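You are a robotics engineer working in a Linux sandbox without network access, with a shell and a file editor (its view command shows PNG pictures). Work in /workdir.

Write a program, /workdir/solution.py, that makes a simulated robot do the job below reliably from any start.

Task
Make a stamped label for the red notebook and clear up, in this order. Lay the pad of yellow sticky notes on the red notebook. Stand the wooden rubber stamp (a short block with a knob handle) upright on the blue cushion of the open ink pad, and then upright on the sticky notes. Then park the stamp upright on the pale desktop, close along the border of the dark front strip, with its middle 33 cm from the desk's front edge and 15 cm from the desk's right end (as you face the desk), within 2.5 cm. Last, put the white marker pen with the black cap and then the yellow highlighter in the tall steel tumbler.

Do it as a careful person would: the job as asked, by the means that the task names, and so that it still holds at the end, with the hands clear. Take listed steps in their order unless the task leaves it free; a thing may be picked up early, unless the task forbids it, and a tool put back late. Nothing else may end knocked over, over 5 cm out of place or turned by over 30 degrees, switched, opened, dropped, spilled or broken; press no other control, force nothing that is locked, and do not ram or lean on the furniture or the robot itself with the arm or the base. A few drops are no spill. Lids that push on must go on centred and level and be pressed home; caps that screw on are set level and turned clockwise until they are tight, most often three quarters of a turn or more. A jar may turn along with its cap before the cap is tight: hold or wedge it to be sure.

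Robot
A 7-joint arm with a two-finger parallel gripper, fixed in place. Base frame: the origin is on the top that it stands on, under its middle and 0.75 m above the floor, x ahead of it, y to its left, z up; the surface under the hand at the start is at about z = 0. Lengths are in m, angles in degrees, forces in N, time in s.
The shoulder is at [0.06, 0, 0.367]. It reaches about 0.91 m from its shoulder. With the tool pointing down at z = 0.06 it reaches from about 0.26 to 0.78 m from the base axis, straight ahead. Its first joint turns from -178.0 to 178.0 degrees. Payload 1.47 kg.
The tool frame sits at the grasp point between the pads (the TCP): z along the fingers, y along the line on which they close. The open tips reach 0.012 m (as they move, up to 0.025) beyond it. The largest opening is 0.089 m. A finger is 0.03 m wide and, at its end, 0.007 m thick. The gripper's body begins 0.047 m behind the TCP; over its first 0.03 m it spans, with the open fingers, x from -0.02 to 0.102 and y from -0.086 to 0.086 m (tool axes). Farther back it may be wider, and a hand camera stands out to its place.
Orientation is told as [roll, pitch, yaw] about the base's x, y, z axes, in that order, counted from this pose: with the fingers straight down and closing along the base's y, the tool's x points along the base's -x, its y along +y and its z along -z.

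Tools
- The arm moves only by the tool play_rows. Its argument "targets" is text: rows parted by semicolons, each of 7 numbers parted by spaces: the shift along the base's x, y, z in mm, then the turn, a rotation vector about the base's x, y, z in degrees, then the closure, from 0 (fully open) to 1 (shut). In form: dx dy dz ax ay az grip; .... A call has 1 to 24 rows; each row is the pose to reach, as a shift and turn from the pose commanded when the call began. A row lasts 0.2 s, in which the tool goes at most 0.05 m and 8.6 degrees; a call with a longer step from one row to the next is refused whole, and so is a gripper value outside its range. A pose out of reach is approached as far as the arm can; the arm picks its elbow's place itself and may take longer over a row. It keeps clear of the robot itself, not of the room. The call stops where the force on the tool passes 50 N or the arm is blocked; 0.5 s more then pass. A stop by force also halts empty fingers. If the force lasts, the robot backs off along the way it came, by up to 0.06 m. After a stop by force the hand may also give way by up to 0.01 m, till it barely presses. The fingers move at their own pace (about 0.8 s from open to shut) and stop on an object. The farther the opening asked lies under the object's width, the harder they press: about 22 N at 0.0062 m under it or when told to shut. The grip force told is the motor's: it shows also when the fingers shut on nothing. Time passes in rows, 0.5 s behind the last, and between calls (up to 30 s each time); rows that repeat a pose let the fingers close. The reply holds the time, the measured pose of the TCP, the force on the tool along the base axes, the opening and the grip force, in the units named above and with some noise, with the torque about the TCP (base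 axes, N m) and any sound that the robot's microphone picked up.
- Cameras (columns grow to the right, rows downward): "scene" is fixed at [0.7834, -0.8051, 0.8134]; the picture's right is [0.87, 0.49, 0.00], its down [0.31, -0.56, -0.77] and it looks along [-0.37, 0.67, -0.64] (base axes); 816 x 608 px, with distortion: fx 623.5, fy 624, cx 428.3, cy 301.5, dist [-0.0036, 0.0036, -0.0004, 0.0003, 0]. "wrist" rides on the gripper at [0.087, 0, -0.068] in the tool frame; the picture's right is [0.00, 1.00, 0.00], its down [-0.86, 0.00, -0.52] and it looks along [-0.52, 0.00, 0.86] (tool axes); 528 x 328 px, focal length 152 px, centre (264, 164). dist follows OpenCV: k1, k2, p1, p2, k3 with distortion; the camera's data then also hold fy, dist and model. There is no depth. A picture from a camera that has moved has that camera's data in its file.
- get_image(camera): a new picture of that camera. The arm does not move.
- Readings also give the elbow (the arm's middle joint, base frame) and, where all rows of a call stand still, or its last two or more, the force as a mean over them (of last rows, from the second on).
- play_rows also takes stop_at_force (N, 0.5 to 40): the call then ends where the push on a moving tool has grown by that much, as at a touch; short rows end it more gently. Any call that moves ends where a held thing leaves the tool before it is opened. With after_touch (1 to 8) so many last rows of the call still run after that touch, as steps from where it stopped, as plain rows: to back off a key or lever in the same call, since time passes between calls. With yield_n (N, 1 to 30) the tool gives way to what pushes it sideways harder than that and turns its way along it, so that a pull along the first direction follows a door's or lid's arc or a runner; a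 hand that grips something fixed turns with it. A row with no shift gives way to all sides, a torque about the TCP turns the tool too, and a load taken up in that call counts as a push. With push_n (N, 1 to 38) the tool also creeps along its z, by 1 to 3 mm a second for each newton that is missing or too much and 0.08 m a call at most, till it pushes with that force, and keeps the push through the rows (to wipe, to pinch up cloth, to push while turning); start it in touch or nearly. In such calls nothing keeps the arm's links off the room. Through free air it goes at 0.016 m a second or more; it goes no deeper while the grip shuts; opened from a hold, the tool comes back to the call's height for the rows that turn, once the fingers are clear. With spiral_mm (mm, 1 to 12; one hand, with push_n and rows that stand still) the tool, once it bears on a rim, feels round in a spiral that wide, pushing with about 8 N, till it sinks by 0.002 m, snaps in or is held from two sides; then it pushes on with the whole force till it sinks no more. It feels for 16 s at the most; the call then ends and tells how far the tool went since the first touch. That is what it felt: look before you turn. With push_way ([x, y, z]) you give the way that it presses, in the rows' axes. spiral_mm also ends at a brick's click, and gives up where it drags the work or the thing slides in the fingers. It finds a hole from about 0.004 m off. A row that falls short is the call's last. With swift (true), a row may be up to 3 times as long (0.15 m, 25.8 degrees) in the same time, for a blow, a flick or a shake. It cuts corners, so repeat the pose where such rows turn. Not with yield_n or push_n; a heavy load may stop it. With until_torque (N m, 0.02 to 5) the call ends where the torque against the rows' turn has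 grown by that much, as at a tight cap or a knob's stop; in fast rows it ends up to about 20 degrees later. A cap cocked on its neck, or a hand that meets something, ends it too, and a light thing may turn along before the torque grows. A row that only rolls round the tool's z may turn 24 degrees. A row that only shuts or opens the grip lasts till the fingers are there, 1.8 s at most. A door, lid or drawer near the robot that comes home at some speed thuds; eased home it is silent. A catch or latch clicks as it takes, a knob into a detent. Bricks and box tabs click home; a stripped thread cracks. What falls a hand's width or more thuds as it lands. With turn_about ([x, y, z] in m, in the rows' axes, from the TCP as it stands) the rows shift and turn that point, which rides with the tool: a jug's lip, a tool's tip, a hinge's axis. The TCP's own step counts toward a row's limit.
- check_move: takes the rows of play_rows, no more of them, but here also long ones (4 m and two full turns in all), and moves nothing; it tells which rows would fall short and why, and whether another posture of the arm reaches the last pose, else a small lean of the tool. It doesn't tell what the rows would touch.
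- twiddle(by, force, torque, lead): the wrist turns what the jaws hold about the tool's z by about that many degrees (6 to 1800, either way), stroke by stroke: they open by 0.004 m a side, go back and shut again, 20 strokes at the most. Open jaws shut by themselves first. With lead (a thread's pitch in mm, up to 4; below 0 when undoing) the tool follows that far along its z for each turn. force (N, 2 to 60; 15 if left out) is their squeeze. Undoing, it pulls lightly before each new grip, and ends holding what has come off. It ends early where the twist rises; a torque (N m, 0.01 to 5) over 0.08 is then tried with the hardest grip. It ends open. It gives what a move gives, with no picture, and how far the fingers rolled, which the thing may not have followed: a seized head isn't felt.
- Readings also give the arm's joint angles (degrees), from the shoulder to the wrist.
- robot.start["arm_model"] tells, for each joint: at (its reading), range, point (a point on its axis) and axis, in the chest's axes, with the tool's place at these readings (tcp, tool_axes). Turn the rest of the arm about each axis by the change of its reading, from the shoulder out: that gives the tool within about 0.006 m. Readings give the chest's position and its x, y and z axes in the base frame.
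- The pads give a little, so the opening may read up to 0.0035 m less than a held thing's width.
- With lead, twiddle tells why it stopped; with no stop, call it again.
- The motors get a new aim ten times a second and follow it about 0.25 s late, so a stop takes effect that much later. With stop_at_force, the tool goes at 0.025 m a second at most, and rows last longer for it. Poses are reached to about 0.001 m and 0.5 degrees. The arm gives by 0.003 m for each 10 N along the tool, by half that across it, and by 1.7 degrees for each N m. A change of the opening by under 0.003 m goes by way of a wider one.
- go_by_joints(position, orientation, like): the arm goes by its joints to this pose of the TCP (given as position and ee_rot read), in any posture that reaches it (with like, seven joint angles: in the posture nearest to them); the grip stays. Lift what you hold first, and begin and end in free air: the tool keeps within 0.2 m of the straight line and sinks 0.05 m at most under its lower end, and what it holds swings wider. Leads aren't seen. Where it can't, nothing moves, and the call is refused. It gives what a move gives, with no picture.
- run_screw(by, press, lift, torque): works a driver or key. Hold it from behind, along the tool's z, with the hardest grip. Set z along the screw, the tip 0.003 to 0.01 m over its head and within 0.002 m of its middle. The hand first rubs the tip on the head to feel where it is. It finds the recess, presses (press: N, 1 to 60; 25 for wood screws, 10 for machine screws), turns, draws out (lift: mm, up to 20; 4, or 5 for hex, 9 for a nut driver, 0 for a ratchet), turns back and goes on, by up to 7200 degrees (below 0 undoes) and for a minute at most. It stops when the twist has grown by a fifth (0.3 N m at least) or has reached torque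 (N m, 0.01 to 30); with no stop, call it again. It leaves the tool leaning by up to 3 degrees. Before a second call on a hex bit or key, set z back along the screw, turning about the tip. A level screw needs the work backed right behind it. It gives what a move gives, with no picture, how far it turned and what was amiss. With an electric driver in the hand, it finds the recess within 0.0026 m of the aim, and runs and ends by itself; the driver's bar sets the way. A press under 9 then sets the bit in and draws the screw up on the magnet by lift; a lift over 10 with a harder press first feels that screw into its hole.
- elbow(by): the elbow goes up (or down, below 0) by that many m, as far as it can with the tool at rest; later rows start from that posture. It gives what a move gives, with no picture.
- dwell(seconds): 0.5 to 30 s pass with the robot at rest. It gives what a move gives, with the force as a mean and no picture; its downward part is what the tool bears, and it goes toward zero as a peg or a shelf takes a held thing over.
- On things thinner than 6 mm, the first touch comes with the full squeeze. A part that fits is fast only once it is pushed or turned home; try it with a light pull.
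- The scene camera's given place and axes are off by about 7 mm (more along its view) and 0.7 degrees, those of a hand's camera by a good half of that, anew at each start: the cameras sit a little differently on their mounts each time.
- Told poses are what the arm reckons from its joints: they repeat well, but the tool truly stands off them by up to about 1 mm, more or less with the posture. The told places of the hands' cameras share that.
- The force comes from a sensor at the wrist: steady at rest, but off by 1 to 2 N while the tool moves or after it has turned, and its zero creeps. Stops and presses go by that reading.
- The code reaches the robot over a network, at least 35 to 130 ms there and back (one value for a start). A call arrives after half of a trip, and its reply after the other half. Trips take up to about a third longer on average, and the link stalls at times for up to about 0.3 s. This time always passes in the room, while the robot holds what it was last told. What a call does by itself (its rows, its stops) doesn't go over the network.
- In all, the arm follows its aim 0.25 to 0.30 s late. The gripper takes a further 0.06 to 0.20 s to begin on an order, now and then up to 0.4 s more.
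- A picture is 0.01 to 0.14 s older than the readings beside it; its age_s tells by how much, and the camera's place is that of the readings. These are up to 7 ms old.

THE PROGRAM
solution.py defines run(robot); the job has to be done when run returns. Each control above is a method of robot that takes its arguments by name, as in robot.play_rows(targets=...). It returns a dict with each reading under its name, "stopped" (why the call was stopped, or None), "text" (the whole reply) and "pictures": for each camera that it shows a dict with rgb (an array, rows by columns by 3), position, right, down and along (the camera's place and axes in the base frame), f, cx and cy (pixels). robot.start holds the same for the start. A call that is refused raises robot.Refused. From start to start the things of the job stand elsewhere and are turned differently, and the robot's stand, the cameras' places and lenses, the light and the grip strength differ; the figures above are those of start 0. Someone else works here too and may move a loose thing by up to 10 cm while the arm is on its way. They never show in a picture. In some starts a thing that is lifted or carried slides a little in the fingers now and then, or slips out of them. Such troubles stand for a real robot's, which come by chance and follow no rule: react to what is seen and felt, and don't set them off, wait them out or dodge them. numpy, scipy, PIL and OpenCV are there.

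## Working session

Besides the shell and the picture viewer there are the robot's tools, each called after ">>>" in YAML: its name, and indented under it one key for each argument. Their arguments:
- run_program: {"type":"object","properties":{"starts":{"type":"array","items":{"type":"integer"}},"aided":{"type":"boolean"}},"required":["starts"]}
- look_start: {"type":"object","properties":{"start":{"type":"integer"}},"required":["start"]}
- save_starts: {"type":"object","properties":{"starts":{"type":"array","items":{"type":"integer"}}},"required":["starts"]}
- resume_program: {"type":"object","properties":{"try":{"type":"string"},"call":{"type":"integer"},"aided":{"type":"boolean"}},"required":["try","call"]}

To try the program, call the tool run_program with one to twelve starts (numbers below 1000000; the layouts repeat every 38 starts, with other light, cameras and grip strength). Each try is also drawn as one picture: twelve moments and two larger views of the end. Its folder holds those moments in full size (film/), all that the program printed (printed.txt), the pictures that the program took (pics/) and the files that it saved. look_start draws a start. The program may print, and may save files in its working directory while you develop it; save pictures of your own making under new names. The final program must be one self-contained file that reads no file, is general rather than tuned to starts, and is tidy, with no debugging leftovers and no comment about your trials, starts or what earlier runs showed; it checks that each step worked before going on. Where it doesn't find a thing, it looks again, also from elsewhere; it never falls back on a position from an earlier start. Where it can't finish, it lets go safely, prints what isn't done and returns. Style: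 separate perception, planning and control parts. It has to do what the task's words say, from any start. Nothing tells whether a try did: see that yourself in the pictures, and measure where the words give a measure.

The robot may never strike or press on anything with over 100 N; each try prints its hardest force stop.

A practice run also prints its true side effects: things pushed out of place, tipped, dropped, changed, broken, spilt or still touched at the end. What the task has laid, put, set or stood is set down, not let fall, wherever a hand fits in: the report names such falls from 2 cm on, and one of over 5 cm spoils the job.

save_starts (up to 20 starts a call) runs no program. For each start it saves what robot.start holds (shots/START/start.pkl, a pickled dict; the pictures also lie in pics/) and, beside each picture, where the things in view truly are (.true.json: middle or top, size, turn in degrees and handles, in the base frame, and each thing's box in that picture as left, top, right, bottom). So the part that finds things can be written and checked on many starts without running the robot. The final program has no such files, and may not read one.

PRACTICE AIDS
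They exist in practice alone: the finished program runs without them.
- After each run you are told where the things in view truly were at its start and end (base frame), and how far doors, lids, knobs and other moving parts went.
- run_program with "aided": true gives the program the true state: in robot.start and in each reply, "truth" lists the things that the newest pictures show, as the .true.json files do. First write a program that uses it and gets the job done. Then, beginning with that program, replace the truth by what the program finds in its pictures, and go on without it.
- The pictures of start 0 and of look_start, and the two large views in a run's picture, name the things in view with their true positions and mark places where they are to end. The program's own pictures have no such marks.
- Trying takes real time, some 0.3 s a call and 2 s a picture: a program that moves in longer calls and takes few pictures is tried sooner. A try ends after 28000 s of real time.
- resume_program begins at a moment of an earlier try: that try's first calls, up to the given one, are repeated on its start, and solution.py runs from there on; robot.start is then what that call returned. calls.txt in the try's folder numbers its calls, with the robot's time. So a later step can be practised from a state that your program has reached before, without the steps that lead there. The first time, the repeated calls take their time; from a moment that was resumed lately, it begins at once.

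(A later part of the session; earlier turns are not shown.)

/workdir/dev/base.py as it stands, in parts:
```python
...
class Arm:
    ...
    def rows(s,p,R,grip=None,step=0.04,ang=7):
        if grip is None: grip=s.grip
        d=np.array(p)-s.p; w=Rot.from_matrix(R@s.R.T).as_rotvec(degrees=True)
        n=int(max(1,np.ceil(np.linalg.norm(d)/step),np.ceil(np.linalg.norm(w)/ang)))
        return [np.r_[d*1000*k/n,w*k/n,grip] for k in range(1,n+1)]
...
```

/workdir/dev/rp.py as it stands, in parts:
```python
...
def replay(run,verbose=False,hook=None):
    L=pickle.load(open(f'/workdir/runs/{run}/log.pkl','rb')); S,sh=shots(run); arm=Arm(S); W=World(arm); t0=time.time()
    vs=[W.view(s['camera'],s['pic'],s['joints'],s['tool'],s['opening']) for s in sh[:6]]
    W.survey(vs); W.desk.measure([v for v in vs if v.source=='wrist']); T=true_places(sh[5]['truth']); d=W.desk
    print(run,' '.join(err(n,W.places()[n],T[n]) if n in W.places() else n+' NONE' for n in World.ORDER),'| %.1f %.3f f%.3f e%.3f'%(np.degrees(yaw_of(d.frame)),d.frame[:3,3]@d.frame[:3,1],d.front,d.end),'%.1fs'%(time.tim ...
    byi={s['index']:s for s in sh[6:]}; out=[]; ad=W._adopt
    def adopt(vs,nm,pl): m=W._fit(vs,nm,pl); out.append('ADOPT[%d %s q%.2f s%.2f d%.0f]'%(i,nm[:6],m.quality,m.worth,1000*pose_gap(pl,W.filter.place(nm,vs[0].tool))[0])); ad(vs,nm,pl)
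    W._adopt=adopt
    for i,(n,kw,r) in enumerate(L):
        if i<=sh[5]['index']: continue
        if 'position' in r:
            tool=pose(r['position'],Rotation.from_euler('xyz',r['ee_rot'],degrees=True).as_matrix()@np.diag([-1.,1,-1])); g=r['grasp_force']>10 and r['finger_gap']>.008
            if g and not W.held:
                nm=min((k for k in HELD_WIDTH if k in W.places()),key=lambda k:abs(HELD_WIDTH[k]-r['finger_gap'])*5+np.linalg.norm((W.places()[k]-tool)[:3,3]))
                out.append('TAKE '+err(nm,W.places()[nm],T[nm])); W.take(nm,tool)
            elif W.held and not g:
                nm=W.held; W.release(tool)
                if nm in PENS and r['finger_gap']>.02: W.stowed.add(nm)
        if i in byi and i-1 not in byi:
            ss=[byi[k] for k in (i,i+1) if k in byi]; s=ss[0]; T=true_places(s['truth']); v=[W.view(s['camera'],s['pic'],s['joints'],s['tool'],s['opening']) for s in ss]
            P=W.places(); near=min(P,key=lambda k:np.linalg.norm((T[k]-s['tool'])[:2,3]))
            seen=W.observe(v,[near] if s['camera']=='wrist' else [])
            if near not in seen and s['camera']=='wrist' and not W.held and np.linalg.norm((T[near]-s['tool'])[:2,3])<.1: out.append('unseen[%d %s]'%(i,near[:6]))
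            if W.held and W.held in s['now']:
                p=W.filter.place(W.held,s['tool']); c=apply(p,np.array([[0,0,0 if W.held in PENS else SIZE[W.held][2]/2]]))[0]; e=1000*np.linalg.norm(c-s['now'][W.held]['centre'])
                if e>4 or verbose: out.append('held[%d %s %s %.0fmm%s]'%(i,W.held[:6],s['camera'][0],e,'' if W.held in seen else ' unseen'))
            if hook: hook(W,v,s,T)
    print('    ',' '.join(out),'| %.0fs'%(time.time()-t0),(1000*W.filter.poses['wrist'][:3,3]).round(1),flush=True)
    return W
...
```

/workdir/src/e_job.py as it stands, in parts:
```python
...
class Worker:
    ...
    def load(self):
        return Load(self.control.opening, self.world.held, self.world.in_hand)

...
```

>>> run_program:
  starts: [180,181,182,183,184,185,186,187,188,189,190,191]

```text
start 180: the program ran to its end; ended at 250 s after 148 calls; force stops 0; side effects: none; picture: runs/039_start180/film.png
truly, at the start (base frame, m): sticky notes middle [0.767, 0.44, 0.005], turned 4.0 degrees; notebook middle [0.511, 0.138, 0.007], turned -122.0 degrees; rubber stamp middle [0.743, 0.324, 0.039], turned 45.0 degrees; ink pad top [0.442, 0.491, 0.014], turned 113.0 degrees; marker pen middle [0.261, 0.354, 0.009], turned -141.0 degrees; steel tumbler middle [0.315, 0.223, 0.08], turned 171.0 degrees; highlighter middle [0.346, -0.074, 0.009], turned 132.0 degrees
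truly, at the end (base frame, m): sticky notes middle [0.509, 0.136, 0.018], turned -102.0 degrees; notebook middle [0.511, 0.138, 0.007], turned -122.0 degrees; rubber stamp middle [0.604, 0.523, 0.039], turned 46.0 degrees; ink pad top [0.441, 0.492, 0.014], turned 113.0 degrees; desk right wing top [0.057, 0.085, 0.0], turned 45.0 degrees; marker pen middle [0.32, 0.222, 0.072], turned -156.0 degrees; steel tumbler middle [0.315, 0.223, 0.08], turned 171.0 degrees; highlighter middle [0.297, 0.226, 0.065], turned 101.0 degrees
truly, parts that move: disc write button slides from 0 (shut) to 2 (open) mm: -0 at the start, -0 to -0 on the way, -0 at the end; right charger spring contact slides from 0 (shut) to 4 (open) mm: -0 at the start, -0 to -0 on the way, -0 at the end; left charger spring contact slides from 0 (shut) to 4 (open) mm: -0 at the start, -0 to -0 on the way, -0 at the end; white disc case lid turns from 0 (shut) to 170 (open) degrees: -0 at the start, -0 to -0 on the way, -0 at the end; black disc case lid turns from 0 (shut) to 170 (open) degrees: -0 at the start, -0 to -0 on the way, -0 at the end; disc writer lid turns from 0 (shut) to 100 (open) degrees: -0 at the start, -0 to -0 on the way, -0 at the end

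start 181: the program ran to its end; ended at 246 s after 149 calls; force stops 0; side effects: none; picture: runs/039_start181/film.png
truly, at the start (base frame, m): sticky notes middle [0.741, -0.318, 0.005], turned 91.0 degrees; notebook middle [0.47, -0.091, 0.007], turned -94.0 degrees; rubber stamp middle [0.891, -0.158, 0.039], turned 0.0 degrees; ink pad top [0.657, 0.082, 0.014], turned -174.0 degrees; marker pen middle [0.244, -0.087, 0.009], turned 98.0 degrees; steel tumbler middle [0.365, 0.104, 0.08], turned 150.0 degrees; highlighter middle [0.349, -0.373, 0.009], turned -18.0 degrees; disc write button middle [0.244, 0.2, 0.032], slid to -0.0 (shut 0.0, open 0.002)
truly, at the end (base frame, m): sticky notes middle [0.471, -0.097, 0.018], turned -173.0 degrees; notebook middle [0.47, -0.091, 0.007], turned -94.0 degrees; rubber stamp middle [0.8, -0.057, 0.039], turned 0.0 degrees; ink pad top [0.658, 0.082, 0.014], turned -175.0 degrees; desk right wing top [0.1, 0.02, 0.0], turned 0.0 degrees; steel tumbler middle [0.365, 0.104, 0.08], turned 150.0 degrees
truly, parts that move: disc write button slides from 0 (shut) to 2 (open) mm: -0 at the start, -0 to -0 on the way, -0 at the end; black disc case lid turns from 0 (shut) to 170 (open) degrees: -0 at the start, -0 to -0 on the way, -0 at the end; right charger spring contact slides from 0 (shut) to 4 (open) mm: -0 at the start, -0 to -0 on the way, -0 at the end; white disc case lid turns from 0 (shut) to 170 (open) degrees: -0 at the start, -0 to -0 on the way, -0 at the end; disc writer lid turns from 0 (shut) to 100 (open) degrees: -0 at the start, -0 to -0 on the way, -0 at the end; left charger spring contact slides from 0 (shut) to 4 (open) mm: -0 at the start, -0 to -0 on the way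, -0 at the end

start 182: the program ran to its end; ended at 247 s after 162 calls; force stops 0; side effects: none; picture: runs/039_start182/film.png
truly, at the start (base frame, m): sticky notes middle [0.775, -0.236, 0.005], turned 23.0 degrees; notebook middle [0.512, -0.157, 0.007], turned 24.0 degrees; rubber stamp middle [0.673, -0.07, 0.039], turned 0.0 degrees; ink pad top [0.697, 0.111, 0.014], turned 170.0 degrees; marker pen middle [0.316, 0.086, 0.009], turned -128.0 degrees; steel tumbler middle [0.496, 0.05, 0.08], turned -173.0 degrees; highlighter middle [0.327, -0.329, 0.009], turned 137.0 degrees
truly, at the end (base frame, m): sticky notes middle [0.515, -0.157, 0.018], turned 115.0 degrees; notebook middle [0.512, -0.157, 0.007], turned 25.0 degrees; rubber stamp middle [0.751, -0.058, 0.039], turned 0.0 degrees; ink pad top [0.698, 0.11, 0.014], turned 170.0 degrees; marker pen middle [0.506, 0.056, 0.071], turned -149.0 degrees; steel tumbler middle [0.496, 0.05, 0.08], turned -173.0 degrees
truly, parts that move: black disc case lid turns from 0 (shut) to 170 (open) degrees: -0 at the start, -0 to -0 on the way, -0 at the end; right charger spring contact slides from 0 (shut) to 4 (open) mm: -0 at the start, -0 to -0 on the way, -0 at the end; white disc case lid turns from 0 (shut) to 170 (open) degrees: -0 at the start, -0 to -0 on the way, -0 at the end; disc write button slides from 0 (shut) to 2 (open) mm: -0 at the start, -0 to -0 on the way, -0 at the end; disc writer lid turns from 0 (shut) to 100 (open) degrees: -0 at the start, -0 to -0 on the way, -0 at the end; left charger spring contact slides from 0 (shut) to 4 (open) mm: -0 at the start, -0 to -0 on the way, -0 at the end

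start 183: the program ran to its end; ended at 294 s after 177 calls; force stops 0; side effects: none; picture: runs/039_start183/film.png
truly, at the start (base frame, m): sticky notes middle [0.575, -0.214, 0.005], turned 170.0 degrees; notebook middle [0.408, -0.306, 0.007], turned 179.0 degrees; rubber stamp middle [0.799, 0.06, 0.039], turned 0.0 degrees; ink pad top [0.682, 0.054, 0.014], turned 169.0 degrees; desk right wing top [0.15, 0.02, 0.0], turned 0.0 degrees; marker pen middle [0.395, -0.071, 0.009], turned -91.0 degrees; steel tumbler middle [0.504, 0.018, 0.08], turned -27.0 degrees; highlighter middle [0.253, -0.281, 0.009], turned -126.0 degrees
truly, at the end (base frame, m): sticky notes middle [0.404, -0.306, 0.018], turned 180.0 degrees; notebook middle [0.408, -0.306, 0.007], turned 179.0 degrees; rubber stamp middle [0.85, -0.058, 0.039], turned -180.0 degrees; ink pad top [0.681, 0.054, 0.014], turned 169.0 degrees; desk right wing top [0.15, 0.02, 0.0], turned 0.0 degrees; marker pen middle [0.516, 0.018, 0.071], turned 0.0 degrees; steel tumbler middle [0.504, 0.018, 0.08], turned -27.0 degrees; highlighter middle [0.489, 0.035, 0.065], turned 71.0 degrees
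truly, parts that move: disc write button slides from 0 (shut) to 2 (open) mm: -0 at the start, -0 to -0 on the way, -0 at the end; right charger spring contact slides from 0 (shut) to 4 (open) mm: -0 at the start, -0 to -0 on the way, -0 at the end; left charger spring contact slides from 0 (shut) to 4 (open) mm: -0 at the start, -0 to -0 on the way, -0 at the end; black disc case lid turns from 0 (shut) to 170 (open) degrees: -0 at the start, -0 to -0 on the way, -0 at the end; white disc case lid turns from 0 (shut) to 170 (open) degrees: -0 at the start, -0 to -0 on the way, -0 at the end; disc writer lid turns from 0 (shut) to 100 (open) degrees: -0 at the start, -0 to -0 on the way, -0 at the end
Trouble: the sticky notes slipped out of the fingers.
Trouble: the highlighter slipped out of the fingers.

start 184: the program ran to its end; ended at 375 s after 240 calls; force stops 0; side effects: none; picture: runs/039_start184/film.png
truly, at the start (base frame, m): sticky notes middle [0.779, -0.204, 0.005], turned 105.0 degrees; notebook middle [0.474, -0.189, 0.007], turned -2.0 degrees; rubber stamp middle [0.648, -0.281, 0.039], turned 0.0 degrees; ink pad top [0.643, 0.109, 0.014], turned 134.0 degrees; marker pen middle [0.219, 0.036, 0.009], turned -30.0 degrees; steel tumbler middle [0.453, 0.093, 0.08], turned 152.0 degrees; highlighter middle [0.336, -0.35, 0.009], turned 100.0 degrees
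truly, at the end (base frame, m): sticky notes middle [0.478, -0.188, 0.018], turned -172.0 degrees; notebook middle [0.474, -0.189, 0.007], turned -2.0 degrees; rubber stamp middle [0.75, -0.059, 0.039], turned 179.0 degrees; ink pad top [0.644, 0.109, 0.014], turned 134.0 degrees; steel tumbler middle [0.453, 0.093, 0.08], turned 152.0 degrees
truly, parts that move: black disc case lid turns from 0 (shut) to 170 (open) degrees: -0 at the start, -0 to -0 on the way, -0 at the end; right charger spring contact slides from 0 (shut) to 4 (open) mm: -0 at the start, -0 to -0 on the way, -0 at the end; white disc case lid turns from 0 (shut) to 170 (open) degrees: -0 at the start, -0 to -0 on the way, -0 at the end; disc write button slides from 0 (shut) to 2 (open) mm: -0 at the start, -0 to -0 on the way, -0 at the end; left charger spring contact slides from 0 (shut) to 4 (open) mm: -0 at the start, -0 to -0 on the way, -0 at the end; disc writer lid turns from 0 (shut) to 100 (open) degrees: -0 at the start, -0 to -0 on the way, -0 at the end
Trouble: the sticky notes slipped out of the fingers.
Trouble: the rubber stamp slipped out of the fingers.
Trouble: can't see the rubber stamp in the fingers.
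Trouble: the marker pen slipped out of the fingers.

start 185: the program ran to its end; ended at 256 s after 163 calls; force stops 0; side effects: none; picture: runs/039_start185/film.png
truly, at the start (base frame, m): sticky notes middle [0.839, -0.277, 0.005], turned 23.0 degrees; notebook middle [0.506, -0.277, 0.007], turned -153.0 degrees; rubber stamp middle [0.635, -0.118, 0.039], turned 0.0 degrees; ink pad top [0.756, 0.055, 0.014], turned -57.0 degrees; desk right wing top [0.1, 0.02, 0.0], turned 0.0 degrees; marker pen middle [0.327, -0.044, 0.009], turned -58.0 degrees; steel tumbler middle [0.515, -0.057, 0.08], turned -10.0 degrees; highlighter middle [0.26, 0.099, 0.009], turned 79.0 degrees
truly, at the end (base frame, m): sticky notes middle [0.502, -0.279, 0.018], turned -63.0 degrees; notebook middle [0.506, -0.277, 0.007], turned -153.0 degrees; rubber stamp middle [0.802, -0.059, 0.039], turned 0.0 degrees; ink pad top [0.755, 0.056, 0.014], turned -57.0 degrees; desk right wing top [0.1, 0.02, 0.0], turned 0.0 degrees; marker pen middle [0.527, -0.053, 0.071], turned 8.0 degrees; steel tumbler middle [0.515, -0.057, 0.08], turned -10.0 degrees; highlighter middle [0.5, -0.039, 0.065], turned -104.0 degrees
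truly, parts that move: right charger spring contact slides from 0 (shut) to 4 (open) mm: -0 at the start, -0 to -0 on the way, -0 at the end; disc write button slides from 0 (shut) to 2 (open) mm: -0 at the start, -0 to -0 on the way, -0 at the end; black disc case lid turns from 0 (shut) to 170 (open) degrees: -0 at the start, -0 to -0 on the way, -0 at the end; white disc case lid turns from 0 (shut) to 170 (open) degrees: -0 at the start, -0 to -0 on the way, -0 at the end; disc writer lid turns from 0 (shut) to 100 (open) degrees: -0 at the start, -0 to -0 on the way, -0 at the end; left charger spring contact slides from 0 (shut) to 4 (open) mm: -0 at the start, -0 to -0 on the way, -0 at the end

start 186: the program ran to its end; ended at 271 s after 164 calls; force stops 0; side effects: none; picture: runs/039_start186/film.png
truly, at the start (base frame, m): sticky notes middle [0.492, -0.69, 0.005], turned 62.0 degrees; notebook middle [0.19, -0.565, 0.007], turned -108.0 degrees; rubber stamp middle [0.481, -0.524, 0.039], turned -45.0 degrees; ink pad top [0.592, -0.486, 0.014], turned 26.0 degrees; desk right wing top [0.12, -0.092, 0.0], turned -45.0 degrees; marker pen middle [0.357, -0.237, 0.009], turned 165.0 degrees; steel tumbler middle [0.323, -0.391, 0.08], turned -123.0 degrees; highlighter middle [0.22, -0.146, 0.009], turned 63.0 degrees
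truly, at the end (base frame, m): sticky notes middle [0.189, -0.567, 0.018], turned -107.0 degrees; notebook middle [0.19, -0.565, 0.007], turned -108.0 degrees; rubber stamp middle [0.56, -0.643, 0.039], turned 135.0 degrees; ink pad top [0.592, -0.486, 0.014], turned 25.0 degrees; desk right wing top [0.12, -0.092, 0.0], turned -45.0 degrees; marker pen middle [0.328, -0.403, 0.071], turned 125.0 degrees; steel tumbler middle [0.323, -0.391, 0.08], turned -123.0 degrees; highlighter middle [0.316, -0.386, 0.063], turned 51.0 degrees
truly, parts that move: disc write button slides from 0 (shut) to 2 (open) mm: -0 at the start, -0 to -0 on the way, -0 at the end; right charger spring contact slides from 0 (shut) to 4 (open) mm: -0 at the start, -0 to -0 on the way, -0 at the end; left charger spring contact slides from 0 (shut) to 4 (open) mm: -0 at the start, -0 to -0 on the way, -0 at the end; black disc case lid turns from 0 (shut) to 170 (open) degrees: -0 at the start, -0 to -0 on the way, -0 at the end; white disc case lid turns from 0 (shut) to 170 (open) degrees: -0 at the start, -0 to -0 on the way, -0 at the end; disc writer lid turns from 0 (shut) to 100 (open) degrees: -0 at the start, -0 to -0 on the way, -0 at the end
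Trouble: the marker pen slipped out of the fingers.

start 187: the program ran to its end; ended at 309 s after 188 calls; force stops 0; side effects: none; picture: runs/039_start187/film.png
truly, at the start (base frame, m): sticky notes middle [0.758, -0.342, 0.005], turned -65.0 degrees; notebook middle [0.478, -0.155, 0.007], turned -13.0 degrees; rubber stamp middle [0.499, -0.001, 0.039], turned 0.0 degrees; ink pad top [0.712, 0.038, 0.014], turned -36.0 degrees; desk right wing top [0.1, 0.02, 0.0], turned 0.0 degrees; marker pen middle [0.22, 0.015, 0.009], turned -118.0 degrees; steel tumbler middle [0.366, 0.116, 0.08], turned 88.0 degrees; highlighter middle [0.245, -0.188, 0.009], turned -107.0 degrees
truly, at the end (base frame, m): sticky notes middle [0.481, -0.156, 0.018], turned -113.0 degrees; notebook middle [0.478, -0.155, 0.007], turned -13.0 degrees; rubber stamp middle [0.801, -0.059, 0.039], turned 0.0 degrees; ink pad top [0.711, 0.038, 0.014], turned -36.0 degrees; desk right wing top [0.1, 0.02, 0.0], turned 0.0 degrees; steel tumbler middle [0.366, 0.116, 0.08], turned 88.0 degrees; highlighter middle [0.351, 0.128, 0.065], turned -34.0 degrees
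truly, parts that move: right charger spring contact slides from 0 (shut) to 4 (open) mm: -0 at the start, -0 to -0 on the way, -0 at the end; disc write button slides from 0 (shut) to 2 (open) mm: -0 at the start, -0 to -0 on the way, -0 at the end; black disc case lid turns from 0 (shut) to 170 (open) degrees: -0 at the start, -0 to -0 on the way, -0 at the end; white disc case lid turns from 0 (shut) to 170 (open) degrees: -0 at the start, -0 to -0 on the way, -0 at the end; left charger spring contact slides from 0 (shut) to 4 (open) mm: -0 at the start, -0 to -0 on the way, -0 at the end; disc writer lid turns from 0 (shut) to 100 (open) degrees: -0 at the start, -0 to -0 on the way, -0 at the end
Trouble: the highlighter slipped out of the fingers.
Trouble: the highlighter slipped out of the fingers.

start 188: the program ran to its end; ended at 238 s after 149 calls; force stops 0; side effects: none; picture: runs/039_start188/film.png
truly, at the start (base frame, m): sticky notes middle [0.786, 0.426, 0.005], turned 115.0 degrees; notebook middle [0.497, 0.125, 0.007], turned -3.0 degrees; rubber stamp middle [0.715, 0.275, 0.039], turned 45.0 degrees; ink pad top [0.479, 0.568, 0.014], turned 98.0 degrees; marker pen middle [0.359, 0.343, 0.009], turned -13.0 degrees; steel tumbler middle [0.274, 0.162, 0.08], turned -132.0 degrees; highlighter middle [0.159, 0.166, 0.009], turned 59.0 degrees; disc write button middle [0.031, 0.314, 0.032], slid to -0.0 (shut 0.0, open 0.002); left charger spring contact middle [0.054, 0.486, 0.02], slid to -0.0 (shut 0.0, open 0.004); right charger spring contact middle [0.079, 0.512, 0.02], slid to -0.0 (shut 0.0, open 0.004); rechargeable cell middle [0.189, 0.471, 0.007], turned 39.0 degrees; battery charger middle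 [0.079, 0.487, 0.012], turned 45.0 degrees; rechargeable cell middle [0.215, 0.475, 0.007], turned 50.0 degrees; disc writer lid middle [-0.073, 0.341, 0.048], turned to -0.0 degrees (shut 0.0, open 100.0); rechargeable cell middle [0.222, 0.518, 0.007], turned 36.0 degrees; rechargeable cell middle [0.146, 0.571, 0.007], turned 69.0 degrees
truly, at the end (base frame, m): sticky notes middle [0.502, 0.127, 0.018], turned -4.0 degrees; notebook middle [0.497, 0.125, 0.007], turned -3.0 degrees; rubber stamp middle [0.608, 0.524, 0.039], turned 45.0 degrees; ink pad top [0.479, 0.568, 0.014], turned 98.0 degrees; desk right wing top [0.057, 0.085, 0.0], turned 45.0 degrees; steel tumbler middle [0.274, 0.162, 0.08], turned -132.0 degrees
truly, parts that move: disc write button slides from 0 (shut) to 2 (open) mm: -0 at the start, -0 to -0 on the way, -0 at the end; left charger spring contact slides from 0 (shut) to 4 (open) mm: -0 at the start, -0 to -0 on the way, -0 at the end; right charger spring contact slides from 0 (shut) to 4 (open) mm: -0 at the start, -0 to -0 on the way, -0 at the end; disc writer lid turns from 0 (shut) to 100 (open) degrees: -0 at the start, -0 to -0 on the way, -0 at the end; white disc case lid turns from 0 (shut) to 170 (open) degrees: -0 at the start, -0 to -0 on the way, -0 at the end; black disc case lid turns from 0 (shut) to 170 (open) degrees: -0 at the start, -0 to -0 on the way, -0 at the end

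start 189: the program ran to its end; ended at 322 s after 200 calls; force stops 0; side effects: none; picture: runs/039_start189/film.png
truly, at the start (base frame, m): sticky notes middle [0.799, -0.343, 0.005], turned -113.0 degrees; notebook middle [0.372, -0.288, 0.007], turned 139.0 degrees; rubber stamp middle [0.608, -0.193, 0.039], turned 0.0 degrees; ink pad top [0.635, 0.114, 0.014], turned 101.0 degrees; marker pen middle [0.379, -0.068, 0.009], turned 179.0 degrees; steel tumbler middle [0.558, -0.05, 0.08], turned -20.0 degrees; highlighter middle [0.183, -0.019, 0.009], turned -96.0 degrees; rechargeable cell middle [0.388, 0.184, 0.007], turned 5.0 degrees; rechargeable cell middle [0.367, 0.199, 0.007], turned -6.0 degrees; rechargeable cell middle [0.423, 0.21, 0.007], turned -9.0 degrees; battery charger middle [0.3, 0.289, 0.012], turned 0.0 degrees; rechargeable cell middle [0.407, 0.3, 0.007], turned 24.0 degrees; black disc case lid middle [0.53, 0.26, 0.009], turned to -0.0 degrees (shut 0.0, open 170.0); disc write button middle [0.144, 0.2, 0.032], slid to -0.0 (shut 0.0, open 0.002); blank disc middle [0.53, 0.26, 0.005], turned 20.0 degrees; ink pad middle [0.599, 0.107, 0.008], turned 101.0 degrees
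truly, at the end (base frame, m): sticky notes middle [0.37, -0.285, 0.018], turned 129.0 degrees; notebook middle [0.372, -0.288, 0.007], turned 139.0 degrees; rubber stamp middle [0.699, -0.058, 0.039], turned 0.0 degrees; ink pad top [0.635, 0.114, 0.014], turned 101.0 degrees; marker pen middle [0.565, -0.05, 0.072], turned -77.0 degrees; steel tumbler middle [0.558, -0.05, 0.08], turned -20.0 degrees
truly, parts that move: black disc case lid turns from 0 (shut) to 170 (open) degrees: -0 at the start, -0 to -0 on the way, -0 at the end; disc write button slides from 0 (shut) to 2 (open) mm: -0 at the start, -0 to -0 on the way, -0 at the end; right charger spring contact slides from 0 (shut) to 4 (open) mm: -0 at the start, -0 to -0 on the way, -0 at the end; white disc case lid turns from 0 (shut) to 170 (open) degrees: -0 at the start, -0 to -0 on the way, -0 at the end; disc writer lid turns from 0 (shut) to 100 (open) degrees: -0 at the start, -0 to -0 on the way, -0 at the end; left charger spring contact slides from 0 (shut) to 4 (open) mm: -0 at the start, -0 to -0 on the way, -0 at the end
Trouble: can't see the highlighter in the fingers.

start 190: the program ran to its end; ended at 248 s after 150 calls; force stops 0; side effects: none; picture: runs/039_start190/film.png
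truly, at the start (base frame, m): sticky notes middle [0.655, -0.348, 0.005], turned 160.0 degrees; notebook middle [0.453, -0.243, 0.007], turned 99.0 degrees; rubber stamp middle [0.756, -0.152, 0.039], turned 0.0 degrees; ink pad top [0.713, 0.104, 0.014], turned -150.0 degrees; marker pen middle [0.375, 0.082, 0.009], turned -151.0 degrees; steel tumbler middle [0.516, 0.063, 0.08], turned 106.0 degrees; highlighter middle [0.139, -0.174, 0.009], turned -82.0 degrees
truly, at the end (base frame, m): sticky notes middle [0.455, -0.241, 0.018], turned -80.0 degrees; notebook middle [0.453, -0.243, 0.007], turned 99.0 degrees; rubber stamp middle [0.752, -0.058, 0.039], turned 0.0 degrees; ink pad top [0.713, 0.104, 0.014], turned -150.0 degrees; marker pen middle [0.526, 0.065, 0.072], turned 13.0 degrees; steel tumbler middle [0.516, 0.063, 0.08], turned 106.0 degrees
truly, parts that move: black disc case lid turns from 0 (shut) to 170 (open) degrees: -0 at the start, -0 to -0 on the way, -0 at the end; right charger spring contact slides from 0 (shut) to 4 (open) mm: -0 at the start, -0 to -0 on the way, -0 at the end; white disc case lid turns from 0 (shut) to 170 (open) degrees: -0 at the start, -0 to -0 on the way, -0 at the end; disc write button slides from 0 (shut) to 2 (open) mm: -0 at the start, -0 to -0 on the way, -0 at the end; left charger spring contact slides from 0 (shut) to 4 (open) mm: -0 at the start, -0 to -0 on the way, -0 at the end; disc writer lid turns from 0 (shut) to 100 (open) degrees: -0 at the start, -0 to -0 on the way, -0 at the end

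start 191: the program ran to its end; ended at 241 s after 150 calls; force stops 0; side effects: none; picture: runs/039_start191/film.png
truly, at the start (base frame, m): sticky notes middle [0.614, -0.363, 0.005], turned 169.0 degrees; notebook middle [0.58, -0.176, 0.007], turned 32.0 degrees; rubber stamp middle [0.838, -0.18, 0.039], turned 0.0 degrees; ink pad top [0.697, 0.11, 0.014], turned -123.0 degrees; desk right wing top [0.1, 0.02, 0.0], turned 0.0 degrees; marker pen middle [0.559, 0.094, 0.009], turned 55.0 degrees; steel tumbler middle [0.378, 0.123, 0.08], turned 113.0 degrees; highlighter middle [0.293, -0.232, 0.009], turned 83.0 degrees
truly, at the end (base frame, m): sticky notes middle [0.584, -0.176, 0.018], turned -148.0 degrees; notebook middle [0.58, -0.176, 0.007], turned 32.0 degrees; rubber stamp middle [0.8, -0.06, 0.039], turned 180.0 degrees; ink pad top [0.696, 0.109, 0.014], turned -123.0 degrees; desk right wing top [0.1, 0.02, 0.0], turned 0.0 degrees; marker pen middle [0.382, 0.122, 0.072], turned -178.0 degrees; steel tumbler middle [0.378, 0.123, 0.08], turned 113.0 degrees; highlighter middle [0.361, 0.13, 0.065], turned -177.0 degrees
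truly, parts that move: right charger spring contact slides from 0 (shut) to 4 (open) mm: -0 at the start, -0 to -0 on the way, -0 at the end; disc write button slides from 0 (shut) to 2 (open) mm: -0 at the start, -0 to -0 on the way, -0 at the end; black disc case lid turns from 0 (shut) to 170 (open) degrees: -0 at the start, -0 to -0 on the way, -0 at the end; white disc case lid turns from 0 (shut) to 170 (open) degrees: -0 at the start, -0 to -0 on the way, -0 at the end; left charger spring contact slides from 0 (shut) to 4 (open) mm: -0 at the start, -0 to -0 on the way, -0 at the end; disc writer lid turns from 0 (shut) to 100 (open) degrees: -0 at the start, -0 to -0 on the way, -0 at the end
```

```bash
cd /workdir; ls runs/039_start184; ls runs/039_start184/film; ls runs/039_start184/pics | wc -l; head -30 runs/039_start184/calls.txt | cut -c1-200; cat dev/sheet.py
```

```text
calls.txt
film
film.png
pics
printed.txt
solution.py
00_0s.png
01_12s.png
02_56s.png
03_77s.png
04_98s.png
05_126s.png
06_151s.png
07_177s.png
08_220s.png
09_267s.png
10_329s.png
11_375s.png
160
1 1.6 s play_rows
2 6.5 s go_by_joints
3 6.6 s get_image
4 6.7 s get_image
5 8.7 s go_by_joints
6 8.8 s get_image
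7 8.9 s get_image
8 11.4 s go_by_joints
9 11.5 s get_image
10 11.6 s get_image
11 38.1 s go_by_joints
12 38.2 s get_image
13 40.8 s play_rows
14 42.6 s go_by_joints
15 42.7 s get_image
16 43.6 s play_rows
17 47.8 s play_rows
18 47.9 s get_image
19 49.8 s play_rows
20 51.2 s play_rows
21 51.3 s get_image
22 52.4 s go_by_joints
23 54.0 s play_rows
24 55.9 s go_by_joints
25 56.0 s get_image
26 58.9 s go_by_joints
27 58.9 s get_image
28 59.9 s play_rows
29 63.3 s play_rows
30 63.4 s get_image
"""sheet.py RUN cols ids... : contact sheet; scene pictures are cropped round the hand of the nearest wrist picture"""
import sys,cv2,json,numpy as np,glob
run,cols=sys.argv[1],int(sys.argv[2]); d='/workdir/runs/%s/pics/'%run; ims=[]
ws=sorted(int(f[-14:-11]) for f in glob.glob(d+'*_wrist.json'))
for a in sys.argv[3:]:
    n,c=int(a[:-1]),{'w':'wrist','s':'scene'}[a[-1]]
    im=cv2.imread(d+'%03d_%s.png'%(n,c))
    if c=='scene':
        p=json.load(open(d+'%03d_scene.json'%n)); w=json.load(open(d+'%03d_wrist.json'%min(ws,key=lambda k:abs(k-n+.4))))
        al,dn=np.array(w['along']),np.array(w['down']); z=-.52*dn+.86*al; x=-.86*dn-.52*al
        P=np.array(w['position'])-.087*x+.068*z-[0,0,.03]-p['position']; u=p['cx']+p['f']*(P@p['right'])/(P@p['along']); v=p['cy']+p['f']*(P@p['down'])/(P@p['along'])
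        u,v=int(np.clip(u,132,816-132)),int(np.clip(v,82,608-82)); im=im[v-82:v+82,u-132:u+132]
    else: im=im[:270,47:481]
    im=cv2.resize(im,(396,246),interpolation=cv2.INTER_CUBIC); cv2.putText(im,a,(4,18),0,.6,(0,255,0),2); ims.append(im)
while len(ims)%cols: ims.append(ims[0]*0)
cv2.imwrite('/tmp/ex.jpg',np.vstack([np.hstack(ims[k:k+cols]) for k in range(0,len(ims),cols)]),[1,88])
```

View /workdir/runs/039_start184/film.png

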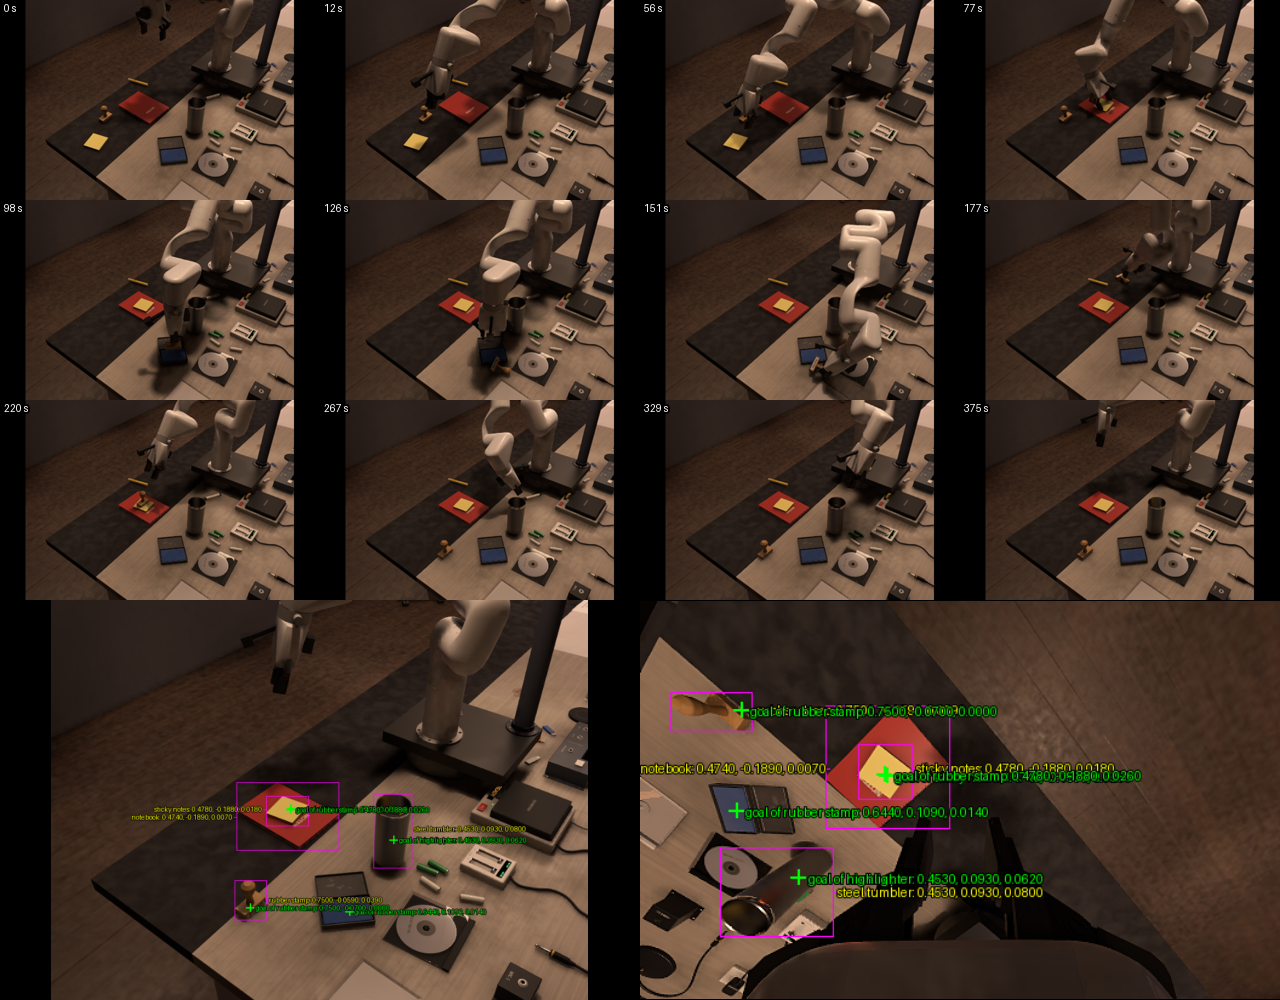

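```bash
cd /workdir; cat > dev/ver.py <<'EOF'
"""ver.py PREFIX first last : per run, wrist pictures of the stamp released on the pad / on the notes and the last look into the tumbler.
True end positions are read from /tmp/ends.txt lines: start padx pady notesx notesy tumx tumy"""
import sys,cv2,json,glob,numpy as np
pre=sys.argv[1]; rows=[]
ends={int(l.split()[0]):np.array(l.split()[1:],float).reshape(3,2) for l in open('/tmp/ends.txt') if l.strip()}
for s in range(int(sys.argv[2]),int(sys.argv[3])+1):
    d='/workdir/runs/%s_start%d/pics/'%(pre,s); P=[]
    for f in sorted(glob.glob(d+'*_wrist.json')):
        w=json.load(open(f)); al,dn=np.array(w['along']),np.array(w['down']); z=-.52*dn+.86*al; x=-.86*dn-.52*al
        P.append((f,w,np.array(w['position'])-.087*x+.068*z))
    pad,notes,tum=ends[s]
    def crop(f,w,p,r,txt):
        v=np.array(p)-w['position']; dep=v@w['along']; u=w['cx']+w['f']*(v@w['right'])/dep; q=w['cy']+w['f']*(v@w['down'])/dep
        h=max(14,r*w['f']/dep); im=cv2.imread(f[:-5]+'.png')
        im=cv2.resize(cv2.getRectSubPix(im,(int(2*h),int(2*h)),(float(u),float(q))),(200,200),interpolation=cv2.INTER_CUBIC)
        im=np.clip(255*(im/255.)**.7,0,255).astype(np.uint8)
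        cv2.putText(im,'%d %s %s'%(s,txt,f[-14:-11]),(3,14),0,.45,(0,255,0),1); return im
    near=lambda c,r:[k for k,(f,w,t) in enumerate(P) if np.linalg.norm(t[:2]-c)<r and t[2]<0.2]
    # the pictures taken with the fingers at knob height over the base: the second grasp is made on the standing stamp
    low=lambda c,h:[k for k,(f,w,t) in enumerate(P) if np.linalg.norm(t[:2]-c)<.03 and h<t[2]<h+.085]
    a=low(pad,.014); a=a[-1] if a else near(pad,.08)[-1]
    b=[k for k in low(notes,.023) if k>a]; b=b[-1] if b else near(notes,.08)[-1]
    c=[k for k,(f,w,t) in enumerate(P) if np.linalg.norm(np.array(w['position'][:2])-tum)<.04][-1]
    def above(k,c):
        ks=[j for j in range(max(0,k-3),k) if P[j][1]['position'][2]>.22]
        return ks[-1] if ks else k-1
    a,b=above(a,pad),above(b,notes)
    rows.append(np.hstack([crop(*P[a][:2],[*pad,.04],.075,'pad'),crop(*P[b][:2],[*notes,.05],.075,'notes'),crop(*P[c][:2],[*tum,.15],.04,'cup')]))
while len(rows)%2: rows.append(rows[0]*0)
cv2.imwrite('/tmp/ex.jpg',np.vstack([np.hstack(rows[k:k+2]) for k in range(0,len(rows),2)]),[1,90])
EOF
cat > /tmp/ends.txt <<'EOF'
180 .441 .492 .509 .136 .315 .223
181 .658 .082 .471 -.097 .365 .104
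182 .698 .11 .515 -.157 .496 .05
183 .681 .054 .404 -.306 .504 .018
184 .644 .109 .478 -.188 .453 .093
185 .755 .056 .502 -.279 .515 -.057
186 .592 -.486 .189 -.567 .323 -.391
187 .711 .038 .481 -.156 .366 .116
188 .479 .568 .502 .127 .274 .162
189 .635 .114 .37 -.285 .558 -.05
190 .713 .104 .455 -.241 .516 .063
191 .696 .109 .584 -.176 .378 .123
EOF
python3 dev/ver.py 039 180 191
```

```text
(no output)
```

View /tmp/ex.jpg

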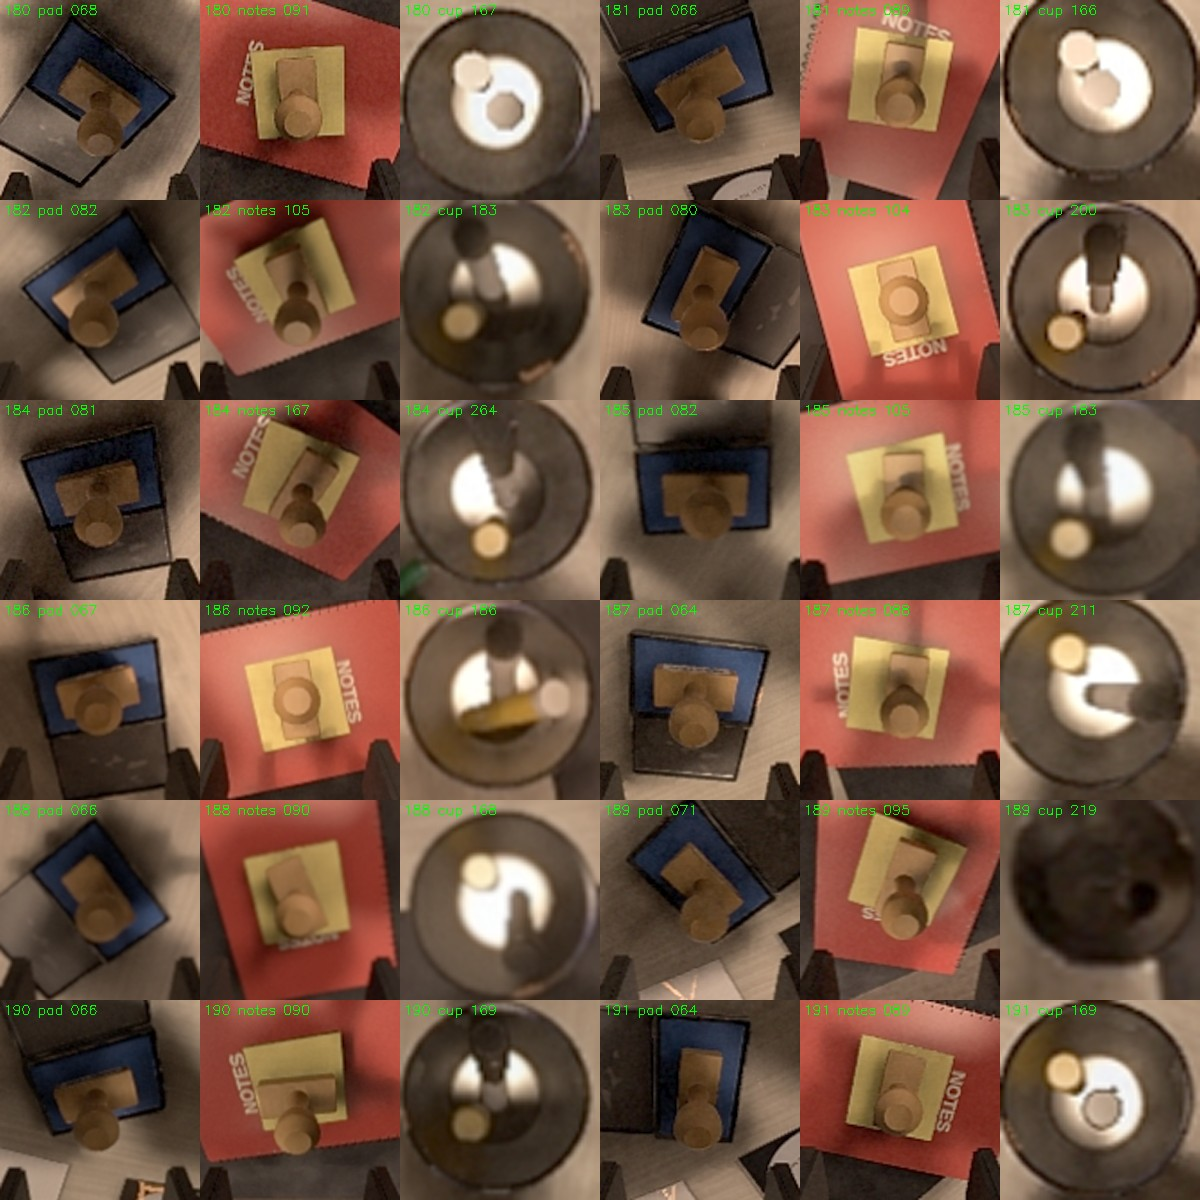

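```bash
cd /workdir; ls runs/039_start189/pics | grep png | tail -50 | tr '\n' ' '; tail -70 runs/039_start189/calls.txt | tr '\n' ';'
```

```text
074_wrist.png 078_wrist.png 081_wrist.png 082_scene.png 089_wrist.png 091_wrist.png 095_wrist.png 099_wrist.png 102_wrist.png 104_wrist.png 105_scene.png 112_wrist.png 115_wrist.png 118_wrist.png 120_wrist.png 124_wrist.png 127_wrist.png 131_wrist.png 132_scene.png 136_wrist.png 143_wrist.png 145_wrist.png 148_wrist.png 151_wrist.png 155_wrist.png 158_wrist.png 161_wrist.png 162_scene.png 164_wrist.png 165_scene.png 168_wrist.png 169_scene.png 177_wrist.png 179_wrist.png 181_wrist.png 184_wrist.png 188_wrist.png 194_wrist.png 195_scene.png 199_wrist.png 203_wrist.png 204_scene.png 207_wrist.png 208_scene.png 212_wrist.png 216_wrist.png 217_scene.png 219_wrist.png 221_wrist.png 224_wrist.png 129 214.6 s go_by_joints;130 214.7 s get_image;131 215.8 s play_rows;132 219.2 s play_rows;133 219.2 s get_image;134 220.9 s play_rows;135 222.7 s play_rows;136 222.8 s get_image;137 228.2 s go_by_joints;138 229.1 s go_by_joints;139 229.2 s get_image;140 229.3 s get_image;141 231.6 s dwell;142 231.7 s get_image;143 231.8 s get_image;144 235.6 s go_by_joints;145 238.5 s go_by_joints;146 238.6 s get_image;147 238.7 s get_image;148 240.6 s dwell;149 243.9 s play_rows;150 245.1 s play_rows;151 246.5 s play_rows;152 247.8 s play_rows;153 251.6 s go_by_joints;154 251.6 s get_image;155 255.5 s go_by_joints;156 255.6 s get_image;157 259.8 s go_by_joints;158 259.8 s get_image;159 261.0 s play_rows;160 264.4 s play_rows;161 264.6 s get_image;162 266.3 s play_rows;163 267.5 s play_rows;164 267.6 s get_image;165 269.3 s go_by_joints;166 272.0 s go_by_joints;167 274.4 s go_by_joints;168 274.5 s get_image;169 274.6 s get_image;170 276.5 s play_rows;171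 279.3 s play_rows;172 283.3 s play_rows;173 283.3 s get_image;174 285.5 s play_rows;175 291.0 s go_by_joints;176 291.1 s get_image;177 291.2 s get_image;178 294.2 s go_by_joints;179 295.8 s go_by_joints;180 295.9 s get_image;181 296.0 s get_image;182 297.4 s play_rows;183 300.2 s play_rows;184 304.2 s play_rows;185 304.3 s get_image;186 305.4 s play_rows;187 306.8 s play_rows;188 309.5 s go_by_joints;189 309.5 s get_image;190 309.7 s get_image;191 311.2 s go_by_joints;192 311.3 s get_image;193 314.7 s go_by_joints;194 314.8 s get_image;195 316.3 s go_by_joints;196 319.0 s go_by_joints;197 319.1 s get_image;198 322.1 s go_by_joints;
```

View /workdir/runs/039_start189/film.png

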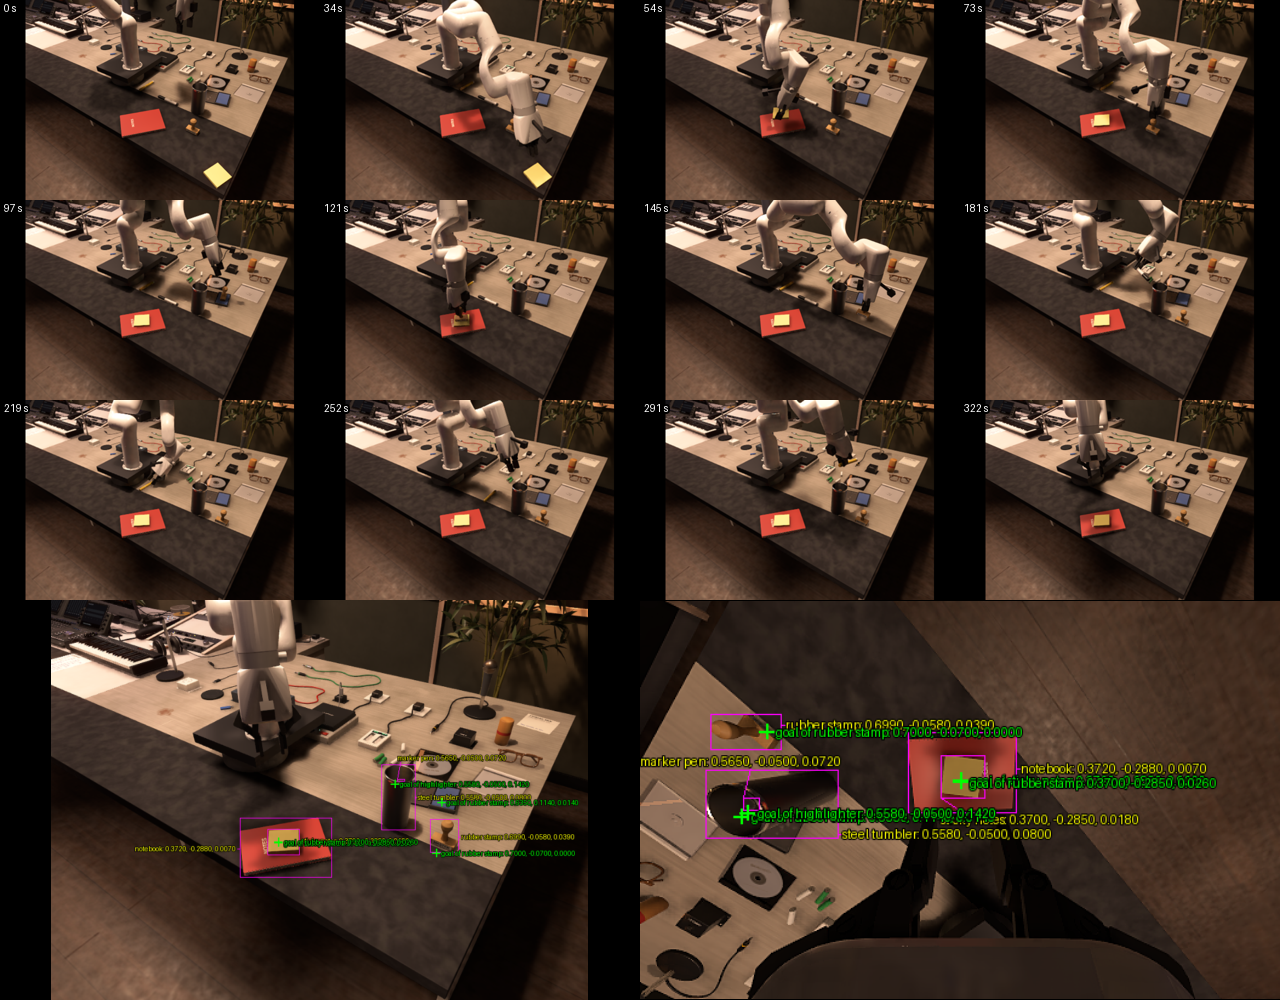

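```bash
cd /workdir; python3 dev/sheet.py 039_start189 4 158w 161w 162s 168w 169s 177w 188w 194w 195s 199w 203w 204s 207w 208s 212w 216w 217s 219w 221w 224w; python3 - <<'EOF'
import cv2,numpy as np
im=cv2.imread('/tmp/ex.jpg'); im=np.clip(255*(im/255.)**.6,0,255).astype(np.uint8); cv2.imwrite('/tmp/ex.jpg',im,[1,88])
EOF
```

```text
(no output)
```

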